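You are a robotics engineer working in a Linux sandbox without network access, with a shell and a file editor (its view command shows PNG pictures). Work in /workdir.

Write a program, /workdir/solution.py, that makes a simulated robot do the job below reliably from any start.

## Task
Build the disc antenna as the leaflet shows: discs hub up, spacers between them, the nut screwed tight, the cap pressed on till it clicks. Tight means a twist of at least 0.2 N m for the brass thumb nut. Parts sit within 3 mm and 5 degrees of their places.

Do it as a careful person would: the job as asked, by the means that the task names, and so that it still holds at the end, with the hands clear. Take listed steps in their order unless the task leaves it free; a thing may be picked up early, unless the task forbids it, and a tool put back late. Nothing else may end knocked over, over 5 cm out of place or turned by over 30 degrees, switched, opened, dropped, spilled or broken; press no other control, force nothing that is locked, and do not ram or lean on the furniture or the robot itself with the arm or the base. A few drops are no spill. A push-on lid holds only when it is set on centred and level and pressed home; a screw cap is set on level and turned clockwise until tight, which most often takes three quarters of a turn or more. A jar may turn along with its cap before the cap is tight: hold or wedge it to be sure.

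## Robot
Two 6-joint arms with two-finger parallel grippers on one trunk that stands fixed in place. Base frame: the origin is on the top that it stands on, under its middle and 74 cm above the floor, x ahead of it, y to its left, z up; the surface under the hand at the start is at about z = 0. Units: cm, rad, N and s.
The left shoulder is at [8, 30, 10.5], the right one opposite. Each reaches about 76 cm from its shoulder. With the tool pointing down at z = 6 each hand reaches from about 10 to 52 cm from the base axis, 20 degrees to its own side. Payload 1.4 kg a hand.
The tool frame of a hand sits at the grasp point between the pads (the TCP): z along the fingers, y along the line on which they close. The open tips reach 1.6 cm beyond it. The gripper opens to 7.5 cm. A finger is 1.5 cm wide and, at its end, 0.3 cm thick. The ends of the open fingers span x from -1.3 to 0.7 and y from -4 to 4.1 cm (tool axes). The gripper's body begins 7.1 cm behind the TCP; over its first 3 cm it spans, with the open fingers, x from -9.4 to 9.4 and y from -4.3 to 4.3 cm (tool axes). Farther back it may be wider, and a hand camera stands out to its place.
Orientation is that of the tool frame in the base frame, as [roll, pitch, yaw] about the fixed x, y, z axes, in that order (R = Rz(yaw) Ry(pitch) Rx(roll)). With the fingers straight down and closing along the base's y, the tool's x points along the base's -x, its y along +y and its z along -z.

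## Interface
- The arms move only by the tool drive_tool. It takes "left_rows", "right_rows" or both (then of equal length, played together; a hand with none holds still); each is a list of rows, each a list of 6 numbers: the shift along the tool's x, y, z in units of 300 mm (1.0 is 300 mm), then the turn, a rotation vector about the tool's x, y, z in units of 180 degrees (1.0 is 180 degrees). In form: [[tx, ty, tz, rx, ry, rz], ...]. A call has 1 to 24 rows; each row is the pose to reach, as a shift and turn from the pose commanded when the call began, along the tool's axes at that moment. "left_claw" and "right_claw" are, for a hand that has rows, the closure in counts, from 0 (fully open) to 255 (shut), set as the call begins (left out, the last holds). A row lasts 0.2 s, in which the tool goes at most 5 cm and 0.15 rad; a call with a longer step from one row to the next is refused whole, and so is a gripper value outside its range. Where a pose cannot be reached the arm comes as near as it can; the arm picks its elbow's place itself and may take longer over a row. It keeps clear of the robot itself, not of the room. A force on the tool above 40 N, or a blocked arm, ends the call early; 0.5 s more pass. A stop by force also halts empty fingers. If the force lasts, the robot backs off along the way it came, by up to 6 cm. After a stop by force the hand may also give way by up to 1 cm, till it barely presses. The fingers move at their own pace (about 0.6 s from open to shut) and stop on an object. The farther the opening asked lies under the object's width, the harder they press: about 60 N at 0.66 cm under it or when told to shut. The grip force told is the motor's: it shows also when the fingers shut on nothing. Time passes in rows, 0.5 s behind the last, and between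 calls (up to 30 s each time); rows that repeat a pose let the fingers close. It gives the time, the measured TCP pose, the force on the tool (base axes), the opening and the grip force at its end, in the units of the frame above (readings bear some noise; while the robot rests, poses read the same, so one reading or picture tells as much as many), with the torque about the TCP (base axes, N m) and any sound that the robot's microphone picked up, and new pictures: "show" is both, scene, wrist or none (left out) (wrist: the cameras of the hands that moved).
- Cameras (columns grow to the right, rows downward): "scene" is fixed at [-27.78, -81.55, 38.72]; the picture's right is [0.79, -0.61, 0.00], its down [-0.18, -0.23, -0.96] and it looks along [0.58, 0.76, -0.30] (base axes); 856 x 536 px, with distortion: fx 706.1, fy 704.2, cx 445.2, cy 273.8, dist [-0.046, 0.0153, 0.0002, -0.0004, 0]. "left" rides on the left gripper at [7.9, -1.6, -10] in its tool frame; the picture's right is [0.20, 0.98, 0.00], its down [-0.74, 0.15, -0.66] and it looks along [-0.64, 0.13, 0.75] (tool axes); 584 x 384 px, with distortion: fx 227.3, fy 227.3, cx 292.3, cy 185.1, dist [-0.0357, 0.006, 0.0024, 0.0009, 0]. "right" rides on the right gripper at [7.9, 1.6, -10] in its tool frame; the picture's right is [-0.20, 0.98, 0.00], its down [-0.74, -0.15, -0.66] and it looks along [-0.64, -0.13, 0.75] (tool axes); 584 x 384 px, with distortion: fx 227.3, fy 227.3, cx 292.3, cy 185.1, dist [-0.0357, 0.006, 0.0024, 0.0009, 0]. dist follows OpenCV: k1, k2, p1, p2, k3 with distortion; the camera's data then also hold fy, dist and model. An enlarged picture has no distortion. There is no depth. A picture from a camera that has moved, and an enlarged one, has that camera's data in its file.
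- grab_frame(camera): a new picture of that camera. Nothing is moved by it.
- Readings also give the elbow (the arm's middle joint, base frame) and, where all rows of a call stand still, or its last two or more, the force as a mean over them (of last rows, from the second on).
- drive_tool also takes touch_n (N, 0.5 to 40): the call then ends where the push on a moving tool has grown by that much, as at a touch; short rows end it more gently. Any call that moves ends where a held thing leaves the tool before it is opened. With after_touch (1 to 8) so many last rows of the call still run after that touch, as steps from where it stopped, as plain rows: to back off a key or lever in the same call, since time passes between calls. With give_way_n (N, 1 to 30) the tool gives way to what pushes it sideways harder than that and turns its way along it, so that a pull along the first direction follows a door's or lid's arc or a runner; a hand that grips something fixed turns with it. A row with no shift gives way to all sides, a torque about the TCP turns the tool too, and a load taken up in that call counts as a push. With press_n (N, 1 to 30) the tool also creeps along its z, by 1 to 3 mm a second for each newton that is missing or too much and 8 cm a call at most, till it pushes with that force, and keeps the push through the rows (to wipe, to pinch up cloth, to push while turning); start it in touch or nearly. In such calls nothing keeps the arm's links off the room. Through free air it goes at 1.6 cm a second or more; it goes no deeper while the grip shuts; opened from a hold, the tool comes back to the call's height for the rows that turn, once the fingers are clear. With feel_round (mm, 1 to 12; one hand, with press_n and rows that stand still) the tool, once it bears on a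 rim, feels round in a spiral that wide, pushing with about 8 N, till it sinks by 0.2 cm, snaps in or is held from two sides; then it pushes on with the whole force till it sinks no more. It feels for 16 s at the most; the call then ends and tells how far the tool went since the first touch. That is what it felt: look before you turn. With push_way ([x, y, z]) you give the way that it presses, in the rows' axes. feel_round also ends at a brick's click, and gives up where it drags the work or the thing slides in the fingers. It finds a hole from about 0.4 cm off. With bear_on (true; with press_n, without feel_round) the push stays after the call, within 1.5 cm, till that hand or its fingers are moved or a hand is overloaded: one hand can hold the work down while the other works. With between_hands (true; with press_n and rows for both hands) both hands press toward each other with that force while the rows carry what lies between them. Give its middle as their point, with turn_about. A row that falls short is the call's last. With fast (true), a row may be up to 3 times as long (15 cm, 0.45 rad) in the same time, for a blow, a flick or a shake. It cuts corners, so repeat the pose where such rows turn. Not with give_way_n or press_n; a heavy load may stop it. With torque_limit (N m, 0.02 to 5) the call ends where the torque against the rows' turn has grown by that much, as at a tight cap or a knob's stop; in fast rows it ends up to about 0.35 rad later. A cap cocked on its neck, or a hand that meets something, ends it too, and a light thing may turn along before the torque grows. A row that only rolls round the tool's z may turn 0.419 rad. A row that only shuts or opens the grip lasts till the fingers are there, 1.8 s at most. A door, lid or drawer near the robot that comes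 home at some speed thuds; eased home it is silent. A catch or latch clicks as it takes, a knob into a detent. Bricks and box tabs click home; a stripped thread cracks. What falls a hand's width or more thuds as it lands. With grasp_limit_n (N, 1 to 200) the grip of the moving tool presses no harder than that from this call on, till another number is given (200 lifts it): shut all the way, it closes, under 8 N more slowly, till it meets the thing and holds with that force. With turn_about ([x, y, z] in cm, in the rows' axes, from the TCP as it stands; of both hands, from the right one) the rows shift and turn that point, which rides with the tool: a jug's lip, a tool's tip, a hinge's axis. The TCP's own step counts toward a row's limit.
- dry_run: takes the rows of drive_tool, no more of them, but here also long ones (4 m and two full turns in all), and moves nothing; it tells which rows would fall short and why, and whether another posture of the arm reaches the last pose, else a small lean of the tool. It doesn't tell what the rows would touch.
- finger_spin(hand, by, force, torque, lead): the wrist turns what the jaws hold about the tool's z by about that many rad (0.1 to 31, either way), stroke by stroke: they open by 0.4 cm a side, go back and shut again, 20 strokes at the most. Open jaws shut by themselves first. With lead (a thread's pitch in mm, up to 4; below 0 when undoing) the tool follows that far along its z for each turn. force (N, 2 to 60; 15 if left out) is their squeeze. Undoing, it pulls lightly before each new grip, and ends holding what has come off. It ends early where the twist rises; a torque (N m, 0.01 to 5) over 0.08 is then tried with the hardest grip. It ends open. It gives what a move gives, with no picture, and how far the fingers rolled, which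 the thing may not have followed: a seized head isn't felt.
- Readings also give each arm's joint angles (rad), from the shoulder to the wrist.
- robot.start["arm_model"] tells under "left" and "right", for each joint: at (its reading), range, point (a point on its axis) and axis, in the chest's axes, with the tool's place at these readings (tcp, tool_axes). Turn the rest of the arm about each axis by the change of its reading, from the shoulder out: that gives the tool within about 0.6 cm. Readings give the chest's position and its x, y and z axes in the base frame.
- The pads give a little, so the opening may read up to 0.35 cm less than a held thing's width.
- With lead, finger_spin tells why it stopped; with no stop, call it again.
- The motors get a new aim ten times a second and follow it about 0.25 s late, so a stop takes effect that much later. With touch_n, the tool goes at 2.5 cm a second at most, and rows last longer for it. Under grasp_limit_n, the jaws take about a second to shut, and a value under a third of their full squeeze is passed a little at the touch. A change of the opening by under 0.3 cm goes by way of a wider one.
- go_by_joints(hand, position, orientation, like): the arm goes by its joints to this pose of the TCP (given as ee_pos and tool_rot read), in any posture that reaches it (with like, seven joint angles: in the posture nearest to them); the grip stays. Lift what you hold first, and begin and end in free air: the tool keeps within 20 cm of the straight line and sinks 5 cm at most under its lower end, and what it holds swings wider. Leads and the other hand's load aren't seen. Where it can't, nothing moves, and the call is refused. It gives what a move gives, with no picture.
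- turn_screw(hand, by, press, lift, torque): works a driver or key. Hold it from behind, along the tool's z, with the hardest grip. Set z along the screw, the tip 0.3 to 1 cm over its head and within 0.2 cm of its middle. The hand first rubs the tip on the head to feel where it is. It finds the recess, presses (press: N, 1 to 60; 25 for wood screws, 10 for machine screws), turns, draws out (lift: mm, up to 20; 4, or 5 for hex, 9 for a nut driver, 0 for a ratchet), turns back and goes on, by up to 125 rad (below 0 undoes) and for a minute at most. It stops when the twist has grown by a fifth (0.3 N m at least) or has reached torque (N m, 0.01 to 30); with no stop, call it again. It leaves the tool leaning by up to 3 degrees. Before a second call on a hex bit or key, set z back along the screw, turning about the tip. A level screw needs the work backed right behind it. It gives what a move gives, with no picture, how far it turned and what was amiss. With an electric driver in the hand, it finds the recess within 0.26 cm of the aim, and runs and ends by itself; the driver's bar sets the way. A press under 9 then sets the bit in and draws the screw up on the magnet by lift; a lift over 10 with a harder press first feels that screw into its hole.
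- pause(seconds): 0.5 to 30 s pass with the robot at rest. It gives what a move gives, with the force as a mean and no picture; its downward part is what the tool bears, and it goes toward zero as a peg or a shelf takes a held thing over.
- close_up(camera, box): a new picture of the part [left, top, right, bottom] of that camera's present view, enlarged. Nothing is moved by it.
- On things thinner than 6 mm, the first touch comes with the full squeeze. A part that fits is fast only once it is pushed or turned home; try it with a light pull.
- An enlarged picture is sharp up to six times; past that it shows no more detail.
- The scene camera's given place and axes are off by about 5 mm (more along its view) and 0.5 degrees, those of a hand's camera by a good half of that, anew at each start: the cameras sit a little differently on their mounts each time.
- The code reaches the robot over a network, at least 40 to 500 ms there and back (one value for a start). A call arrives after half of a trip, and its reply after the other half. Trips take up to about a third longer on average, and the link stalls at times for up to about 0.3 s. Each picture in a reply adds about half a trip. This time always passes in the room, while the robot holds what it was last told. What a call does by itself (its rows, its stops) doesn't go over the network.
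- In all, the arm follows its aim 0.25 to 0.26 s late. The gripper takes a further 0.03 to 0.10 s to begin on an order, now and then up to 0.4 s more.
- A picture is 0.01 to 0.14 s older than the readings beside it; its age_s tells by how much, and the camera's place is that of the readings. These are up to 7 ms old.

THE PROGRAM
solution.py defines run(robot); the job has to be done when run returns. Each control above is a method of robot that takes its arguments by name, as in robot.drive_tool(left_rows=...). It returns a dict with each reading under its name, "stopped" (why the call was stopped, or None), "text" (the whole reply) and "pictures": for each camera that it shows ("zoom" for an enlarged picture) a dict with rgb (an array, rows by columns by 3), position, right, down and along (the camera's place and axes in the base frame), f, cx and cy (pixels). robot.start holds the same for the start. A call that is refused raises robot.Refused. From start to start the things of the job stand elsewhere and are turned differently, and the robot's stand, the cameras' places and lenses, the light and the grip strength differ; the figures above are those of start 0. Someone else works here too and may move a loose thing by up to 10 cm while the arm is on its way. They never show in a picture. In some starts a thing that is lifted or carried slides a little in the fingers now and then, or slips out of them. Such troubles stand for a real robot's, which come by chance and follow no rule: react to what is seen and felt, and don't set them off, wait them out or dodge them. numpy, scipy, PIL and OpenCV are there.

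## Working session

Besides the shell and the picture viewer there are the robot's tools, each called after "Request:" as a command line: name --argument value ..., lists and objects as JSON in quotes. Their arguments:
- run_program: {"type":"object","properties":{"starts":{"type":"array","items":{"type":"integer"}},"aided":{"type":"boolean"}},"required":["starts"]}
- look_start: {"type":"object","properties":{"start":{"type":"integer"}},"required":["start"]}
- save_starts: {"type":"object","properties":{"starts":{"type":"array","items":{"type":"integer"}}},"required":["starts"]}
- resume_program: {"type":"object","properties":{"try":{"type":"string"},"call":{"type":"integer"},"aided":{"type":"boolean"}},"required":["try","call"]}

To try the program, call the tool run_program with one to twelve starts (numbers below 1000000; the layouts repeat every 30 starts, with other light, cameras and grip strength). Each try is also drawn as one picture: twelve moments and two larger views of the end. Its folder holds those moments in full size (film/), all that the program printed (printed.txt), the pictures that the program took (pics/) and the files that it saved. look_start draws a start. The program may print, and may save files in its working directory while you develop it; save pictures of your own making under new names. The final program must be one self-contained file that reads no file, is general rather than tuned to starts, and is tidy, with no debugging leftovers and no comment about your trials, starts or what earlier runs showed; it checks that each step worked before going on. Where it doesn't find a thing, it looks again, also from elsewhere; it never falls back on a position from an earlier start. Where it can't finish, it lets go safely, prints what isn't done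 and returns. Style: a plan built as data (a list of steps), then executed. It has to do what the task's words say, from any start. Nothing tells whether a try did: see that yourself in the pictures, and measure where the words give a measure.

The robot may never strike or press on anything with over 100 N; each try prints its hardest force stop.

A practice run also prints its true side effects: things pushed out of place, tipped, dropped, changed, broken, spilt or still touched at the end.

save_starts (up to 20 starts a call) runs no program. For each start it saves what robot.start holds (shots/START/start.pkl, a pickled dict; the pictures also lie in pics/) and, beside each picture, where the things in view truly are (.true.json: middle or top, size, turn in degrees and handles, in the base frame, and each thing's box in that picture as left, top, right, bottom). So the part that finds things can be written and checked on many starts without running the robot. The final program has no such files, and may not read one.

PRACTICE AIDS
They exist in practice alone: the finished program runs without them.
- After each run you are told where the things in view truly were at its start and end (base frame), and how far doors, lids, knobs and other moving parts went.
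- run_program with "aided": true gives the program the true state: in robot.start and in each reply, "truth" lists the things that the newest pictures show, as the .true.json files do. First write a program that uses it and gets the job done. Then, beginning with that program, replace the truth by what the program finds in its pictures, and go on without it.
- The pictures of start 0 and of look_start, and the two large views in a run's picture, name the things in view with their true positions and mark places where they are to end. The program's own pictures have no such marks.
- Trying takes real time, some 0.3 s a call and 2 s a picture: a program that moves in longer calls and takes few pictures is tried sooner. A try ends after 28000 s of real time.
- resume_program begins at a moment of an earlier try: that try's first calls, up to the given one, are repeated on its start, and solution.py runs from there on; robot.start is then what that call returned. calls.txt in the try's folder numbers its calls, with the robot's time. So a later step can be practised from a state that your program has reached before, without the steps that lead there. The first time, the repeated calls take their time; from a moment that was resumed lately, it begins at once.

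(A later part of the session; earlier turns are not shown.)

```bash
cd /workdir && cat src/d_job.py
```

```text
# ---------------------------------------------------------------- the bench

class Bench:
    """What stands where, how the hands get round it, and how they look at it."""

    LOOKOUTS = [(22, 30, 0.0), (34, 30, 0.0), (25, 30, -0.9), (24, 38, 0.6), (33, 24, -0.5), (33, 39, 0.4),
                (22, 30, -1.4)]
    PARKED = (22, 38, 0.5)

    def __init__(self, robot):
        self.arms = {side: Arm(robot, side) for side in ("left", "right")}
        self.stack = []
        self.attempt = 0
        self.foot_seen = self.foot_known = False
        self.rod_known = set()
        self.upset = set()

    def other(self, arm):
        return self.arms["left" if arm.side == "right" else "right"]

    def seat(self):
        """The height of the top of what is on the rod."""
        return self.stack[-1][1] + self.stack[-1][0].solid.height if self.stack else COLLAR_TOP

    def antenna(self, arm):
        """The antenna as far as it is built and where it was last seen, as posts."""
        posts = [(7.0, FOOT_TOP), (0.4, ROD_TOP)]
        posts += [(max(cone[:2]), level + cone[3]) for kind, level in self.stack for cone in kind.solid.cones]
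        return [(*arm.rod[:2], radius, top) for radius, top in posts] if self.foot_seen else []

    # -------- getting round

    def room_at(self, arm, joints, width, posts):
        """How much room an arm has from the robot itself and from some posts."""
        hand, forearm = arm.balls(joints, width)
        whole, other = np.vstack([hand, forearm]), self.other(arm)
        bases = [(each.root[0], each.root[1] + y, radius, top) for each in (arm, other)
                 for y, radius, top in ((0, 6.0, 14.0), (-7, 4.6, 6.0), (7, 4.6, 6.0))]
        return min(room_beside(hand, bases), room_beside(whole, [(0, 0, 3.5, 80), *posts]),
                   room_between(whole, np.vstack(other.balls(other.joints, other.width))))

    def room(self, arm, pose, width, posts=()):
        """The room at a pose; negative where the arm can't be there."""
        joints, reached = arm.joints_for(pose, spare=0.04)
        return self.room_at(arm, joints, width, posts) if reached else -9.0

    def risen(self, arm, pose):
        """A pose above another, in which the whole hand is higher than the rod."""
        bearing = arm.bearing(pose[:3, 3])
        out = np.clip(norm((pose[:3, 3] - arm.root)[:2]), 25, 38)
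        return pose_of(arm.root + heading(bearing) * out + UP * 24.5, leaning(bearing, 35 * DEG))

    def go(self, arm, *poses, opening=None):
        """Go a long way, over the top or round by the outside if the antenna is in between."""
        here, goal, posts = arm.pose, poses[0], self.antenna(arm) + [(0, 0, 200, FOOT_TOP)]
        up, down, outside = self.risen(arm, here), self.risen(arm, goal), self.lookout(arm, self.PARKED)
        best = (-99.0, None)
        for via in ([], [up], [down], [up, down], [outside], [up, outside], [outside, down]):
            path = arm.route(*via, *poses)
            rooms = [self.room_at(arm, joints, max(arm.width, opening or 0), posts) for joints in [arm.joints] + path]
            best = max(best, (min(rooms) - min(rooms[0], rooms[-1], 3.0), path), key=lambda pair: pair[0])
            if best[0] > -0.5:
                break
        if via: note('  go via', len(via), 'room %.1f' % best[0])  # DEBUG
        if best[0] < -3.5:
            raise Trouble(f"the {arm.side} arm finds no free way")
        arm.require(arm.drive(best[1], True, opening=opening))

    def lookout(self, arm, place):
        x, y, azimuth = place
        return pose_of([x, y * arm.sign, 16.5], leaning(azimuth * arm.sign, 0.1))

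    def park(self, arm):
        self.go(arm, self.lookout(arm, self.PARKED), opening=None if arm.load else 0.2)

    def withdraw(self, arm):
        """Rise clear of whatever the hand is at."""
        near = self.foot_seen and norm((arm.pose[:3, 3] - arm.rod)[:2]) < 10 and arm.pose[2, 3] > 11
        rise = (ROD_TOP + 3.5 if near else 8.0) - arm.pose[2, 3]
        if rise > 0:
            arm.move(shifted(arm.pose, UP * rise))

    # -------- looking

    def surveys(self, arm, order):
        """Whole pictures from one lookout after the other."""
        for index in order:
            pose = self.lookout(arm, self.LOOKOUTS[index])
            if self.room(arm, pose, 0, self.antenna(arm)) > 2.5:
                self.go(arm, pose, opening=None if arm.load else 0.2)
                yield arm.look()

    def inspect(self, arm, part, spread, any_way=False):
        """Look closely at a loose part and note where it is. Tells whether it was there."""
        solid = part.kind.solid
        if any_way:
            part.base, part.axis, part.flat = part.middle() - UP * solid.middle, UP, True
        guess = at_level(part.base, part.floor) if part.flat else part.base
        view = arm.look_at(np.vstack(solid.bodies(guess, part.axis)), 0.3 + spread)
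        fit = find_solid(view, solid, guess, part.axis, spread + 0.3, 5 * DEG)
        if any_way:
            askew = find_askew(view, part, spread)
            note('askew %.2f' % askew.score, askew.base - guess, askew.axis, 'upright %.2f' % fit.score)  # DEBUG
            tilted = abs(askew.axis[2]) < np.cos(12 * DEG) and askew.score > fit.score + 0.06
            if askew.score > 0.65 and (tilted or solid.radius > 1):
                fit, part.flat = askew, False
        overlay('inspect', view, [(solid, fit)])  # DEBUG
        note('inspect', part.kind.name, 'score %.2f' % fit.score, fit.base - guess, np.cross(UP, fit.axis)[:2] / DEG, part.flat)  # DEBUG
        if fit.score < 0.57:
            return False
        if part.flat and solid.radius < 2 and spread > 1:
            if fit_solid(view, SMALL_PLATE, fit.base, fit.axis, 0.1, 1 * DEG, 5).score > 0.65:
                note('a plate is under it')  # DEBUG
                return False
            part.around += pegs_beside(view, solid, fit.base)
        if part.flat:
            fit = arm.learn(fit, solid, part.floor, part.kind.axis_sd)
        if fit:
            part.base, part.axis = fit.base, UP if part.flat else fit.axis
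        return bool(fit)

    def find_part(self, arm, kind):
        """A loose part of this kind, or None. Doubtful sightings count only once no clear one is to be had."""
        for order, most_doubt in ((range(3), 1.15), (range(len(self.LOOKOUTS)), 2.5)):
            for view in self.surveys(arm, order):
                view.block([Solid([(radius, radius, top - 1.2, top)]).bodies(np.array([x, y, 0]), UP)[0]
                            for x, y, radius, top in self.antenna(arm)[2:]])
                plan = Map(view, 1.0)
                sightings = plan.sightings()
                for guess in [place for doubt, other, place in sightings
                              if other is kind and doubt < most_doubt and place[1] * arm.sign > -3][:3]:
                    note('sighting', [s[0] for s in sightings if s[2] is guess and s[1] is kind][0], guess)  # DEBUG
                    part = Loose(kind, guess, guess[2], plan.surroundings(sightings, kind, guess))
                    if self.inspect(arm, part, 1.5, kind in self.upset):
                        return part
        return None

    def check_held(self, arm, spread, trust=0.0):
        """See how the part lies in the fingers. Gives how far it has slid.

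        Its range shows poorly, so unless it has slid, that is changed only as far as it is trusted.
        """
        kind, guess = arm.load, arm.held.carried(arm.pose)
        if arm.width < kind.width - 0.6:
            raise Trouble(f"the fingers are shut to {arm.width} cm: the {kind.name} is not between them")
        for spread, turn_sd in ((spread, min(5, 3 * DEG / kind.axis_sd) * DEG), (1.2, 15 * DEG)):
            view = arm.look_at(np.vstack(kind.solid.bodies(guess.base, guess.axis)), spread)
            fit = find_solid(view, kind.solid, guess.base, guess.axis, spread, turn_sd)
            overlay('held', view, [(kind.solid, fit)])  # DEBUG
            new = fit.carried(inverse(view.tool))  # DEBUG
            note('held score %.2f' % fit.score, new.base, new.base - arm.held.base, np.cross(arm.held.axis, new.axis) / DEG, arm.width)  # DEBUG
            if fit.score > 0.55:
                sight, moved = unit(guess.base - view.eye), fit.base - guess.base
                slid = norm(np.cross(sight, moved))
                if slid < (0.25 if trust else 0.1):
                    fit.base = fit.base - sight * (moved @ sight) * (1 - trust)
                arm.held = fit.carried(inverse(view.tool))
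                return slid
        raise Trouble(f"the {kind.name} is not seen upright in the fingers")

    def look_past_load(self, arm, points, margin):
        view = arm.look_at(points, margin)
        if arm.load:
            held = arm.held.carried(view.tool)
            view.block(arm.load.solid.bodies(held.base, held.axis), 6)
        return view

    def see_thread(self, arm, spread):
        """Find the rod's tip by the thread, after a wide look closely too. Gives it with its direction, or None."""
        fit = Fit(arm.rod, UP)
        for spread in [spread] + [0.8] * (spread > 2):
            tip = fit.base
            view = self.look_past_load(arm, [tip, tip - 3 * UP], 0.2 + 0.7 * spread)
            if self.stack:
                kind, level = self.stack[-1]
                view.block(kind.solid.bodies(tip - UP * (ROD_TOP - level), UP)[-1:], 0)
            fit = find_rod(view, tip, UP, spread)
            overlay('rod', view, [(ROD_END, fit or Fit(tip, UP))])  # DEBUG
            frame = spin(UP * arm.bearing(tip))  # DEBUG
            note('rod', fit and ('score %.1f' % fit.score, (fit.base - tip) @ frame, np.cross(UP, fit.axis) @ frame / DEG))  # DEBUG
            if not fit:
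                return None
        return arm.learn(fit, ROD_END, ROD_TOP, on_rod=True)

    def see_on_rod(self, arm, kind, level, spread):
        """Find a part that should sit on the rod at this level. Gives the rod's tip and direction, or None."""
        guess = at_level(arm.rod, level)
        view = self.look_past_load(arm, np.vstack(kind.solid.bodies(guess, UP)), 0.2 + 0.7 * spread)
        fit = find_solid(view, kind.solid, guess, UP, spread, 2 * DEG)
        overlay('onrod', view, [(kind.solid, fit)])  # DEBUG
        frame = spin(UP * arm.bearing(guess))  # DEBUG
        note('on rod', kind.name, 'score %.2f' % fit.score, (fit.base - guess) @ frame, np.cross(UP, fit.axis) @ frame / DEG)  # DEBUG
        fit = fit.score > 0.5 and arm.learn(fit, kind.solid, level, kind.axis_sd, on_rod=True, level_sd=0.05)
        return Fit(fit.base + fit.axis * (ROD_TOP - level), fit.axis) if fit else None

    def see_tip(self, arm, spread):
        """Find the rod's tip by the thread or, once that is partly covered, by the topmost part."""
        if self.seat() < ROD_TOP - 3.5:
            return self.see_thread(arm, spread)
        return self.see_on_rod(arm, *self.stack[-1], spread)

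    def see_shaft(self, arm, rod):
        """Set the rod right sideways by what shows of it under the held part."""
        length = min(ROD_TOP - self.seat() - 0.4, 3.0 + 1.3 * max(arm.load.solid.radius - 1, 0))
        shaft = Solid([(0.297, 0.297, -length, -0.35)], rims=False)
        view = self.look_past_load(arm, [rod.base - UP * length, rod.base - UP * max(length - 4, 0)], 0.3)
        side = nodding(view, rod.base, rod.axis)[3:]
        fit = best_fit(fit_solid(view, shaft, rod.base + side * off, rod.axis, 0.1, 0.2 * DEG, 8)
                       for off in np.arange(-3, 4) * 0.12)
        overlay('shaft', view, [(shaft, fit)])  # DEBUG
        note('shaft score %.2f' % fit.score, (fit.base - rod.base) @ side)  # DEBUG
        return Fit(rod.base + side * ((fit.base - rod.base) @ side), rod.axis) if fit.score > 0.65 else rod

    def see_nut(self, arm, spread):
        """Find the nut on the rod, and note its height over the disc under it. Gives where it is, or None."""
        (kind, under), (_, level) = self.stack[-2:]
        guess = at_level(arm.rod, level)
        view = arm.look_at(np.vstack(NUT.solid.bodies(guess, UP) + kind.solid.bodies(at_level(guess, under), UP)), 0.5)
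        nut = find_solid(view, NUT.solid, guess, UP, spread, 2 * DEG)
        view.block(NUT.solid.bodies(nut.base, nut.axis), 4)
        below = best_fit(fit_solid(view, kind.solid, nut.base - nut.axis * (kind.solid.height + gap), nut.axis,
                                   0.15, 0.5 * DEG, 8) for gap in np.arange(0, 0.9, 0.2))
        overlay('nut', view, [(NUT.solid, nut), (kind.solid, below)])  # DEBUG
        note('nut %.2f disc %.2f gap %.2f (%.2f)' % (nut.score, below.score, (nut.base - below.base) @ nut.axis - kind.solid.height, self.nut_gap()), nut.base - guess)  # DEBUG
        if min(nut.score, below.score) > 0.55:
            self.note_nut(np.clip(under + (nut.base - below.base) @ nut.axis - level, -0.12, 0.12) * 0.4)
        fit = nut.score > 0.55 and arm.learn(nut, NUT.solid, self.stack[-1][1], NUT.axis_sd, on_rod=True, level_sd=0.05)
        return fit.base if fit else None

    def nut_gap(self):
        (kind, under), (_, level) = self.stack[-2:]
        return level - under - kind.solid.height

    def note_nut(self, rise):
        self.stack[-1] = (NUT, self.stack[-1][1] + max(rise, -self.nut_gap()))

    # -------- finding the antenna

    def find_foot(self, arm):
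        best = (0.5, None)
        for each in (arm, self.other(arm)):
            for view in self.surveys(each, (2, 0, 1, 6)):
                best = max(best, Map(view, FOOT_TOP - 0.3).foot(), key=lambda pair: pair[0])
                note('foot', best)  # DEBUG
                if best[0] > 0.75:
                    break
            self.park(each)
            if best[0] > 0.75:
                break
        if best[1] is None:
            raise Trouble("the antenna's foot is not in sight")
        for each in self.arms.values():
            each.expect_rod(best[1])
        self.foot_seen = self.foot_known = True

    def lose_rod(self, arm):
        arm.distrust()
        self.foot_known, self.rod_known = False, set()
        raise Trouble(f"the {arm.side} camera does not see the rod where it was")

    def lean_at_rod(self, arm):
        for lean in np.arange(32, 52, 2) * DEG:
            if arm.joints_for(pose_of(arm.rod + UP * 3.5, leaning(arm.bearing(arm.rod), lean)), spare=0.1)[1]:
                return lean
        raise Trouble(f"the {arm.side} arm does not reach the rod")

    def aside(self, arm, pose, distance):
        """A pose swung about the arm's base, toward the arm's own side."""
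        return turn_about(arm.root, spin(UP * arm.sign * distance / norm((arm.rod - arm.root)[:2]))) @ pose

    def over_rod(self, arm):
        azimuth = arm.bearing(arm.rod)
        return pose_of(arm.rod + UP * 3.5 - heading(azimuth), leaning(azimuth, self.lean_at_rod(arm)))

    def meet_rod(self, arm):
        """Find the rod, unless this hand knows it: from the side, from straight behind and from low down."""
< truncated lines 279-493 >
...s = swing(axes @ arm.held.axis, rod.axis) @ axes
        return pose_of(rod.base - axes @ arm.held.base, axes)

    def line_up(self, arm):
        """Bring the held part to just over the rod's tip. Gives the rod as last seen."""
        def beside(height):
            return self.aside(arm, shifted(self.on_rod(arm, Fit(arm.rod, UP)), UP * height), 6.7)

        self.meet_rod(arm)
        arm.allow_creep(0.1)
        self.go(arm, self.risen(arm, arm.pose), beside(1.6))
        self.check_held(arm, 0.4)
        if not self.see_tip(arm, 1.0) and not self.see_tip(arm, 2.5):
            self.lose_rod(arm)
        if self.room(arm, shifted(self.on_rod(arm, Fit(arm.rod, UP)), UP * 0.6), arm.width) < 0:
            raise Trouble(f"the {arm.load.name} lies so in the fingers that the arm can't hold it level over the rod")
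        if self.seat() < ROD_TOP - 3.5:
            arm.require(arm.move(beside(-4.5)))
            self.see_tip(arm, 0.5)
            arm.require(arm.move(beside(1.8)))
        rod = Fit(arm.rod, UP)
        self.brought_by = arm
        arm.require(descend(arm, self.on_rod(arm, rod), [1.8, 1.3]))
        if arm.load.solid.radius < 3:
            rod = self.see_tip(arm, 0.5) or rod
        arm.require(descend(arm, self.on_rod(arm, rod), [0.9, 0.55, 0.25]))
        self.check_held(arm, 0.3)
        if arm.load.solid.radius < 2:
            rod = self.see_tip(arm, 0.3) or rod
        return rod if self.seat() > ROD_TOP - 2 else self.see_shaft(arm, rod)

    def start_on_rod(self, arm):
        """Get the rod's tip into the held part, feeling round for it if need be. Gives the pose at the tip."""
        rod, turn = self.line_up(arm), spin(UP * arm.bearing(arm.rod))
        for index, (ahead, left) in enumerate(self.SEARCH):
            goal = shifted(self.on_rod(arm, rod), turn @ [ahead - arm.overreach, left, 0])
            arm.require(descend(arm, goal, [1.0, 0.6, 0.25] if index else [0.15]))
            descend(arm, goal, [-0.1, -0.4, -0.7], free=False, touch_n=20)
            off = gap_between(goal, arm.pose)[:3] @ turn
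            note('enter', (ahead, left), (gap_between(goal, arm.pose).reshape(2, 3) @ turn).ravel() * [1, 1, 1, 57, 57, 57], arm.reply[arm.side + '_force'] @ turn, arm.overreach)  # DEBUG
            if off[2] < -0.4 and self.check_held(arm, 0.3) < 0.2:
                arm.overreach = np.clip(arm.overreach - 0.5 * (ahead + off[0]), -0.2, 0.3)
                return goal
            note('MISSED')  # DEBUG
            arm.require(arm.move(shifted(arm.pose, UP * 1.2)))
            self.check_held(arm, 0.4)
        raise Trouble(f"the {arm.load.name} does not go over the rod's tip")

    def lower(self, arm, goal, depth):
        """Slide the held part so far down the rod."""
        descend(arm, goal, np.linspace(-0.7, -depth, int(depth / 1.5) + 2)[1:], free=False, touch_n=20)
        note('lowered', depth, goal[2, 3] - arm.pose[2, 3], arm.reply[arm.side + '_force'])  # DEBUG
        if goal[2, 3] - arm.pose[2, 3] < depth - 0.6 or arm.width < arm.load.width - 0.6:
            raise Trouble(f"the {arm.load.name} does not slide down the rod with the hand")

    def back_off(self, arm):
        """Take the open fingers back from the rod."""
        back = -heading(arm.azimuth())
        away = shifted(arm.pose, UP + back)
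        arm.require(arm.move(away, shifted(away, UP * 1.5 + back * 4)))

    def is_seated(self, arm, kind, level):
        """Whether a part is seen on the rod at this level, from where the hand is or from lower down beside it."""
        arm.allow_creep(0.1)
        if self.see_on_rod(arm, kind, level, 0.8):
            return True
        azimuth = arm.bearing(arm.rod)
        for side, height, back in ((10, 4, 2), (9, 8, 1), (7, 11, 0)):
            point = at_level(arm.rod, min(level + height, ROD_TOP + 3)) - heading(azimuth) * back
            pose = self.aside(arm, pose_of(point, leaning(azimuth, self.lean_at_rod(arm))), side)
            if self.room(arm, pose, arm.width, self.antenna(arm)) > 1.8:
                self.go(arm, pose)
                if self.see_on_rod(arm, kind, level, 0.6):
                    return True
        return False

    def has_arrived(self, kind, level):
        """Whether a part that left the fingers over the rod is in its place; if so, it is noted there.

        Glare can hide a part. If it was felt to slide down, the level of the next one then vouches for it.
        """
        arm = self.brought_by
        if not arm or arm.load:
            return False
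        self.meet_rod(arm)
        seen = self.is_seated(arm, kind, level)
        self.park(arm)
        arrived = seen or self.felt_on and self.top_seen and kind not in (NUT, CAP)
        if arrived:
            self.stack.append((kind, level))
            self.top_seen = seen
        self.brought_by, self.felt_on = None, False
        return arrived

    def leave_on_rod(self, arm, level):
        """Let go of a part that was felt to go over the rod, and see it come to its place."""
        kind, self.felt_on = arm.load, True
        self.release(arm)
        self.back_off(arm)
        if not self.has_arrived(kind, level):
            raise Trouble(f"the {kind.name} is not seen in its place on the rod")

    def put_on(self, arm, kind):
        level = self.seat() + (self.NUT_START if kind is NUT else 0)
        if not self.has_arrived(kind, level):
            arm = self.fetch(arm, kind)
            self.lower(arm, self.start_on_rod(arm), min(ROD_TOP - level - (0 if kind is NUT else 0.15), 6.5))
            self.leave_on_rod(arm, level)

    # -------- the nut and the cap

    @staticmethod
    def at_top(kind, base, azimuth, lean):
        """The pose in which the fingers take the topmost part on the rod."""
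        return shifted(gripping(kind, base, azimuth, lean), -0.15 * UP - 0.2 * heading(azimuth))

    def reach_for_top(self, arm, azimuth, lean):
        """Put the open fingers round the topmost part on the rod."""
        kind, level = self.stack[-1]
        above = shifted(self.at_top(kind, at_level(arm.rod, level), azimuth, lean), UP * 3.0)
        self.go(arm, self.risen(arm, arm.pose), self.aside(arm, above, 5), above, opening=kind.width + 1.2)
        arm.allow_creep(0.2)
        if not self.see_tip(arm, 0.9):
            self.lose_rod(arm)
        arm.require(descend(arm, self.at_top(kind, at_level(arm.rod, level), azimuth, lean), [1.5, 0]))

    def best_stroke(self, arm):
        """How good it is, the azimuths through which a hand can turn the nut clockwise, and the lean for that."""
        def easy(pose):
            return arm.joints_for(pose)[0][2] > 0.72 and self.room(arm, pose, NUT.width + 1.2) > 1.5

        base, strokes = at_level(arm.rod, self.stack[-1][1]), [(-99, [], 0.0)]
        azimuths = arm.bearing(base) + np.arange(9, -10, -1) * 5 * DEG
        for lean in np.array([34, 38, 42, 46]) * DEG:
            runs, count = ndimage.label([easy(self.at_top(NUT, base, azimuth, lean)) for azimuth in azimuths])
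            strokes += [((runs == run).sum() - lean / DEG / 2, azimuths[runs == run], lean)
                        for run in range(1, count + 1) if (runs == run).sum() >= 5]
        return max(strokes, key=lambda stroke: stroke[0])

    def stroke(self, arm, azimuths, lean):
        """Turn back with open fingers, take the nut and turn it. Yields the twist after each quarter of the way."""
        def poses(base, azimuths):
            return [self.at_top(NUT, base, azimuth, lean) for azimuth in azimuths]

        arm.require(arm.move(*poses(at_level(arm.rod, self.stack[-1][1]),
                                    np.linspace(arm.azimuth(azimuths[0]), azimuths[0], len(azimuths))[1:])))
        arm.allow_creep(0.15)
        base = self.see_nut(arm, 0.5)
        base = self.see_nut(arm, 1.0) if base is None else base
        if base is None:
            raise Trouble("the nut is not seen between the fingers")
        arm.require(arm.move(*poses(base, azimuths[:1])))
        if not arm.grip(0) or arm.width < NUT.width - 0.5:
            raise Trouble(f"the fingers do not shut on the nut: they stand {arm.width} cm apart")
        for piece in np.array_split(azimuths[1:], 4):
            free = arm.move(*poses(base - UP * 0.03, piece), free=False, torque_limit=self.TWIST_LIMIT)
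            if not free and "torque" in str(arm.reply["stopped"]):
                yield None
                return
            arm.require(free)
            self.note_nut(-self.PITCH * len(piece) * 5 / 360)
            yield arm.twist(base)

    def tighten(self, arm, kind):
        arm = max((arm, self.other(arm)), key=lambda each: self.best_stroke(each)[0] + 2 * (each is arm))
        self.meet_rod(arm)
        _, azimuths, lean = self.best_stroke(arm)
        note('stroke', arm.side, len(azimuths), lean / DEG)  # DEBUG
        if not len(azimuths):
            raise Trouble("neither hand has room to turn the nut")
        self.reach_for_top(arm, azimuths.mean(), lean)
        idle, felt, most, firm = [[] for _ in range(4)], 0.0, 0.0, 0
        for _ in range(int(3600 * DEG / np.ptp(azimuths))):
            for readings, twist in zip(idle, self.stroke(arm, azimuths, lean)):
                before = felt
                felt = self.TWIST_LIMIT if twist is None else twist - np.median(readings or [self.IDLE_TWIST])
                note('twist', twist, felt, 'gap', self.nut_gap(), arm.width)  # DEBUG
                if self.nut_gap() < 0.1:
                    most = max(most, min(before, felt))
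                    firm += felt > self.TIGHT
                elif twist is not None:
                    readings.append(twist)
                if most >= self.TWIST_WANTED:
                    break
            arm.grip(NUT.width + 1.2)
            if most >= self.TWIST_WANTED or firm >= 8:
                break
        arm.require(arm.move(*[self.at_top(NUT, at_level(arm.rod, self.stack[-1][1]), azimuth, lean)
                               for azimuth in np.linspace(arm.azimuth(azimuths[0]), azimuths.mean(), 10)]))
        self.back_off(arm)
        self.park(arm)
        if most < self.TIGHT + 0.03:
            raise Trouble(f"the nut stands {self.nut_gap():.2f} cm over the disc and took {most:.2f} N m at most")

    def press_home(self, arm, start):
        """Push down from a pose bit by bit till it clicks, and ease off again."""
        for depth in np.arange(0, 2.0, 0.3):
            free = arm.move(shifted(start, -UP * depth), free=False)
            note('press', depth, start[2, 3] - arm.pose[2, 3], arm.reply[arm.side + '_force'], arm.width)  # DEBUG
            self.clicked = any(sound in str(arm.reply.get("heard")) for sound in ("snap", "click"))
            if self.clicked or not free:
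                break
        arm.move(shifted(arm.pose, UP * 0.05), free=False)

    def press_on(self, arm, kind):
        level = ROD_TOP - self.CAP_DEPTH
        if self.stack[-1][0] is not kind and not self.has_arrived(kind, level):
            arm = self.fetch(arm, kind)
            self.press_home(arm, shifted(self.start_on_rod(arm), -UP * self.CAP_DEPTH))
            self.leave_on_rod(arm, level)
        if not self.clicked:
            arm = min(self.arms.values(), key=lambda each: norm(each.rod - each.root))
            self.meet_rod(arm)
            self.reach_for_top(arm, arm.bearing(arm.rod), self.lean_at_rod(arm))
            arm.require(arm.grip(0))
            self.press_home(arm, arm.pose)
            arm.grip(kind.width + 1.2)
            self.back_off(arm)
            self.park(arm)
        if not self.clicked:
            raise Trouble(f"the {kind.name} has not clicked")

    # -------- after a trouble

    def regroup(self):
        """Get both hands clear. What they hold askew, or have failed with twice, is put back."""
        for arm in self.arms.values():
            if arm.load and arm.width < arm.load.width - 0.6:
                arm.load = arm.held = None
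            if not arm.load and arm.width > 0.6:
                arm.grip(min(arm.width + 1.0, 7.5))
            self.withdraw(arm)
        for arm in self.arms.values():
            self.park(arm)
        for arm in self.arms.values():
            if arm.load and (self.attempt % 2 == 0 or not self.is_held(arm)):
                self.put_back(arm)
                self.park(arm)

    def is_held(self, arm):
        try:
            self.check_held(arm, 0.6)
        except Trouble:
            return False
        return angle(arm.held.axis, -UP) < 55 * DEG

    def let_go(self):
        for arm in self.arms.values():
            if arm.load:
                self.put_back(arm)
                self.park(arm)


# ---------------------------------------------------------------- the plan

ATTEMPTS = 6
PLAN = [
    ("learn the left hand's errors", Job.learn_hand, "left", None),
    ("learn the right hand's errors", Job.learn_hand, "right", None),
    ("find the rod with the left hand", Job.learn_rod, "left", None),
    ("find the rod with the right hand", Job.learn_rod, "right", None),
    ("put on the large silver disc", Job.put_on, "left", LARGE_DISC),
    ("put on the first white spacer", Job.put_on, "right", WHITE_SPACER),
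    ("put on the copper disc", Job.put_on, "left", COPPER_DISC),
    ("put on the second white spacer", Job.put_on, "right", WHITE_SPACER),
    ("put on the gold disc", Job.put_on, "left", GOLD_DISC),
    ("put on the first black spacer", Job.put_on, "right", BLACK_SPACER),
    ("put on the first small silver disc", Job.put_on, "left", SMALL_DISC),
    ("put on the second black spacer", Job.put_on, "right", BLACK_SPACER),
    ("put on the second small silver disc", Job.put_on, "left", SMALL_DISC),
    ("put on the third black spacer", Job.put_on, "right", BLACK_SPACER),
    ("put on the third small silver disc", Job.put_on, "right", SMALL_DISC),
    ("put on the nut", Job.put_on, "right", NUT),
    ("screw the nut tight", Job.tighten, "right", NUT),
    ("press on the cap till it clicks", Job.press_on, "right", CAP),
]


def carry_out(job, step, troubles):
    """Do a step, trying anew after each trouble. Tells whether it is done."""
    text, action, side, kind = step
    job.brought_by, job.tried = None, []
    for job.attempt in range(ATTEMPTS):
        try:
            if job.attempt:
                job.regroup()
            action(job, job.arms[side], kind)
            return True
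        except troubles as trouble:
            print(f"{text}: {trouble}")
            job.upset.add(kind)
    return False


def run(robot):
    job, troubles = Job(robot), (Trouble, robot.Refused)
    for index, step in enumerate(PLAN):
        if not carry_out(job, step, troubles):
            try:
                job.regroup()
                job.let_go()
            except troubles as trouble:
                print(f"while letting go: {trouble}")
            print("Not done: " + "; ".join(text for text, *_ in PLAN[index:]) + ".")
            return
    print("The antenna is built.")
```

```bash
cd /workdir && sed -n 277,496p src/d_job.py
```

```text
    def meet_rod(self, arm):
        """Find the rod, unless this hand knows it: from the side, from straight behind and from low down."""
        if not self.foot_known:
            self.find_foot(self.other(arm) if arm.load or self.attempt % 2 else arm)
        if arm.side in self.rod_known:
            return
        wide = 7 + (arm.load.solid.radius if arm.load else 0)
        self.go(arm, self.risen(arm, arm.pose))
        for side, spread in ((wide, 3.5), (wide + 4, 3.5), (wide + 2, 6.0)):
            self.go(arm, self.aside(arm, self.over_rod(arm), side))
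            if self.see_tip(arm, spread):
                break
        else:
            self.lose_rod(arm)
        seen = 0
        for side, height in ((0, 0), (wide, 0), (wide, -6)):
            if (side or not arm.load) and (seen or not height):
                arm.require(arm.move(self.aside(arm, shifted(self.over_rod(arm), UP * height), side)))
                seen += self.see_tip(arm, 1.2) is not None
        arm.require(arm.move(self.aside(arm, self.over_rod(arm), wide + 1)))
        if not seen:
            self.lose_rod(arm)
        self.rod_known.add(arm.side)


# ---------------------------------------------------------------- the job

def gripping(kind, base, azimuth, lean):
    """The pose in which the fingers take an upright part."""
    axes = leaning(azimuth, lean)
    return pose_of(base + UP * kind.grip_level - 0.15 * heading(azimuth) - axes @ PAD_CORNER, axes)


def taking(part, azimuth, lean, height=0.0):
    """The same for a loose part, which may be tilted, and so far up along its axis."""
    upright = gripping(part.kind, part.base + UP * height, azimuth, lean)
    return turn_about(part.base, swing(UP, part.axis)) @ upright


def pinching(part, azimuth, lean, tilt=90 * DEG):
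    """The pose in which the very ends of the pads are on the middle of a part that rests on its floor so tilted."""
    axes, solid = leaning(azimuth, lean), part.kind.solid
    middle = at_level(part.middle(), part.floor + solid.middle * np.cos(tilt) + solid.radius * np.sin(tilt))
    return pose_of(middle - 1.25 * axes[:, 2], axes)


def descend(arm, goal, heights, way=UP, **limits):
    """Come down on a pose in stages. Tells whether nothing stopped the arm."""
    return all(arm.move(shifted(goal, way * height), **limits) for height in heights)


class Job(Bench):
    """The steps. Each can be taken up again after a trouble."""

    SEARCH = [(0, 0), (-0.24, 0), (-0.05, 0.19), (-0.05, -0.19), (0.24, 0), (-0.48, 0), (-0.3, 0.19), (-0.3, -0.19),
              (0.2, 0.19), (0.2, -0.19), (0.48, 0)]
    TIGHT, TWIST_WANTED, TWIST_LIMIT, IDLE_TWIST, PITCH = 0.2, 0.28, 0.45, 0.15, 0.1
    NUT_START, CAP_DEPTH = 0.55, 1.0

    def __init__(self, robot):
        super().__init__(robot)
        self.brought_by = None
        self.tried = []
        self.felt_on = self.clicked = False
        self.top_seen = True

    # -------- getting ready

    def learn_hand(self, arm, kind):
        if self.attempt:
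            self.go(arm, self.lookout(arm, self.LOOKOUTS[self.attempt]), opening=7.5 - 0.8 * self.attempt)
        if not arm.find_own_fingers():
            raise Trouble(f"the {arm.side} camera does not make out its fingers")
        seen = 0
        for view in self.surveys(arm, range(len(self.LOOKOUTS))):
            before = arm.pose
            for _, kind, base in sorted(Map(view, 1.0).sightings()[:6], key=lambda s: s[1].axis_sd)[:3]:
                seen += self.inspect(arm, Loose(kind, carry(arm.pose @ inverse(before), base), base[2]), 1.5)
            if seen >= 2:
                return self.park(arm)
        raise Trouble(f"the {arm.side} camera makes out no parts")

    def learn_rod(self, arm, kind):
        self.meet_rod(arm)
        self.park(arm)

    # -------- picking up

    def awkwardness(self, arm, part, pose):
        """How little room a hand has at a loose part, from the robot, the antenna, other things and the floor."""
        opening, joints = part.kind.width + 1.2, arm.joints_for(pose)[0]
        hand = np.vstack([arm.balls(joints, width)[0] for width in (part.kind.width, opening)])
        room = min(self.room(arm, shifted(pose, UP * height), opening, self.antenna(arm)) for height in (0, 6))
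        lacks = [2.0 - room, 1.5 * (1.0 - room_beside(hand, part.posts())),
                 5 * (part.floor - (hand[:, 2] - hand[:, 3]).min()), (np.abs(hand[:, 1]) + hand[:, 3]).max() - BENCH_HALF]
        return (np.maximum(lacks, 0) ** 2).sum()

    def ways_in(self, arm, part, lean):
        """How awkward it is to come at a part from each azimuth. Those that were tried in vain count as more so."""
        radial = arm.bearing(part.base)
        return {degrees: self.awkwardness(arm, part, taking(part, radial + degrees * DEG, lean)) + abs(degrees) / 200
                + sum(2 * np.exp(-((degrees - tried) / 25) ** 2) for tried in self.tried)
                for degrees in range(-100, 101, 10)}

    def look_again(self, arm, part, spread, any_way=False):
        if not self.inspect(arm, part, spread, any_way):
            raise Trouble(f"the {part.kind.name} is no longer seen where it was")

    def shut_on(self, arm, part, goal):
        """Come down beside a part, shut the fingers on it and lift it."""
        kind = part.kind
        arm.require(descend(arm, goal, [0.9, 0.4, 0], UP if part.is_lying() else part.axis))
        note('down', gap_between(goal, arm.pose) * [1, 1, 1, 57, 57, 57])  # DEBUG
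        if arm.pose[2, 3] > goal[2, 3] + 0.25:
            raise Trouble(f"the fingers do not get down beside the {kind.name}")
        held = Fit(part.base, part.axis).carried(inverse(arm.pose))
        shut = arm.grip(0)
        note('gripped', arm.width, arm.reply[arm.side + '_grasp_force'])  # DEBUG
        if not shut or not -0.45 < arm.width - kind.width < 0.1:
            raise Trouble(f"the fingers do not shut on the {kind.name}: they stand {arm.width} cm apart")
        arm.load, arm.held, arm.taken_from = kind, held, goal
        arm.require(arm.move(shifted(goal, UP * 1.5), step=0.5, free=False) and arm.move(shifted(goal, UP * 5)))

    def pick_up(self, arm, part):
        """Take a part so that it can be held level over the rod. Tells whether it is within reach."""
        kind, lean, degrees = part.kind, self.lean_at_rod(arm), None
        for _ in range(3):
            costs = self.ways_in(arm, part, lean)
            if min(costs.values()) > 20:
                return False
            if degrees is not None and costs[degrees] < min(costs.values()) + 0.3:
                break
            degrees = min(costs, key=costs.get)
            note('azimuth', degrees, costs[degrees], 'lean', lean / DEG, np.array([p[:2] for p in part.around if p[2] < 0.3]).round(1).tolist()[:6])  # DEBUG
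            azimuth = arm.bearing(part.base) + degrees * DEG
            self.go(arm, shifted(taking(part, azimuth, lean), UP * 6), opening=kind.width + 1.2)
            self.look_again(arm, part, 1.5)
        self.tried.append(degrees)
        above = kind.solid.height - kind.grip_level + 0.7
        arm.require(descend(arm, taking(part, azimuth, lean), [above + 1, above], part.axis))
        self.look_again(arm, part, 0.4)
        self.shut_on(arm, part, taking(part, azimuth, lean))
        self.tried.pop()
        self.check_held(arm, 0.4, trust=0.7 if kind.solid.radius > 2 else 0.3)
        return True

    def best_pinch(self, arm, part):
        """How awkward it is to pinch a lying part, the turn from its axis, the lean, and whether it will then stand."""
        azimuth, either_way = np.arctan2(*part.axis[1::-1]), part.kind in (WHITE_SPACER, BLACK_SPACER)
        ways = [(flip, lean * DEG, lean < 0 and (either_way or not flip))
                for flip in (0, np.pi) for lean in (-24, -19, -14, 5, 20)]
        return min((self.awkwardness(arm, part, pinching(part, azimuth + flip, lean)) + 5 * lean + 6 * (not stands),
                    flip, lean, stands) for flip, lean, stands in ways)

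    def stand_up(self, arm, part):
        """Pinch a lying part with the fingers leaning back, and set it down with them leaning ahead.

        Where the arm can't lean back, the part is only turned to where it can. Tells whether the part was moved.
        """
        def pinch():
            return pinching(part, np.arctan2(*part.axis[1::-1]) + flip, lean)

        for any_way in (True, False):
            cost, flip, lean, stands = self.best_pinch(arm, part)
            note('stand up', cost, flip, lean / DEG, stands)  # DEBUG
            if cost > 25:
                return False
            self.go(arm, shifted(pinch(), UP * 6), opening=part.kind.width + 1.2)
            self.look_again(arm, part, 1.5, any_way)
            if not part.is_lying():
                return False
        arm.require(descend(arm, pinch(), [3.0, 2.0]))
        self.look_again(arm, part, 0.4)
        self.shut_on(arm, part, pinch())
        azimuths = arm.bearing(part.base) + np.arange(-100, 101, 10) * DEG
        if stands:
            ways = [[pinching(part, azimuth, 45 * DEG, 45 * DEG + lean)] for azimuth in azimuths]
        else:
            ways = [[pinching(part, azimuth, lean), pinching(part, azimuth - flip, -24 * DEG)] for azimuth in azimuths]
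        arm.taken_from = min(ways, key=lambda poses: sum(self.awkwardness(arm, part, pose) for pose in poses)
                             + angle(poses[0][:3, 0], arm.pose[:3, 0]) / 4)[0]
        self.put_back(arm)
        return True

    def fetch(self, arm, kind):
        """Get a part into this hand or, if it doesn't find one, into the other. Gives that hand."""
        hands = (arm, self.other(arm))
        for hand in hands:
            if hand.load is kind:
                return hand
        for hand in hands:
            part = self.find_part(hand, kind)
            for _ in range(2):
                if part and part.is_lying() and self.stand_up(hand, part):
                    part = self.find_part(hand, kind)
            if part and not part.is_lying() and self.pick_up(hand, part):
                return hand
            self.park(hand)
        raise Trouble(f"no {kind.name} is in sight and in reach")

    def put_back(self, arm):
        """Set what a hand holds down where it came from."""
        self.go(arm, shifted(arm.taken_from, UP * 6))
        descend(arm, arm.taken_from, [2.0, 1.0, 0.4, 0.05], touch_n=15)
        self.release(arm)
        self.withdraw(arm)

    def release(self, arm):
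        arm.grip(arm.load.width + 1.1)
        arm.load = arm.held = None

    # -------- threading

    def on_rod(self, arm, rod):
        """The pose in which the held part's underside is on the rod's tip, and in line with it."""
        axes = leaning(arm.bearing(arm.rod), np.arctan2(-arm.held.axis[0], -arm.held.axis[2]))
        axes = swing(axes @ arm.held.axis, rod.axis) @ axes
        return pose_of(rod.base - axes @ arm.held.base, axes)

    def line_up(self, arm):
```

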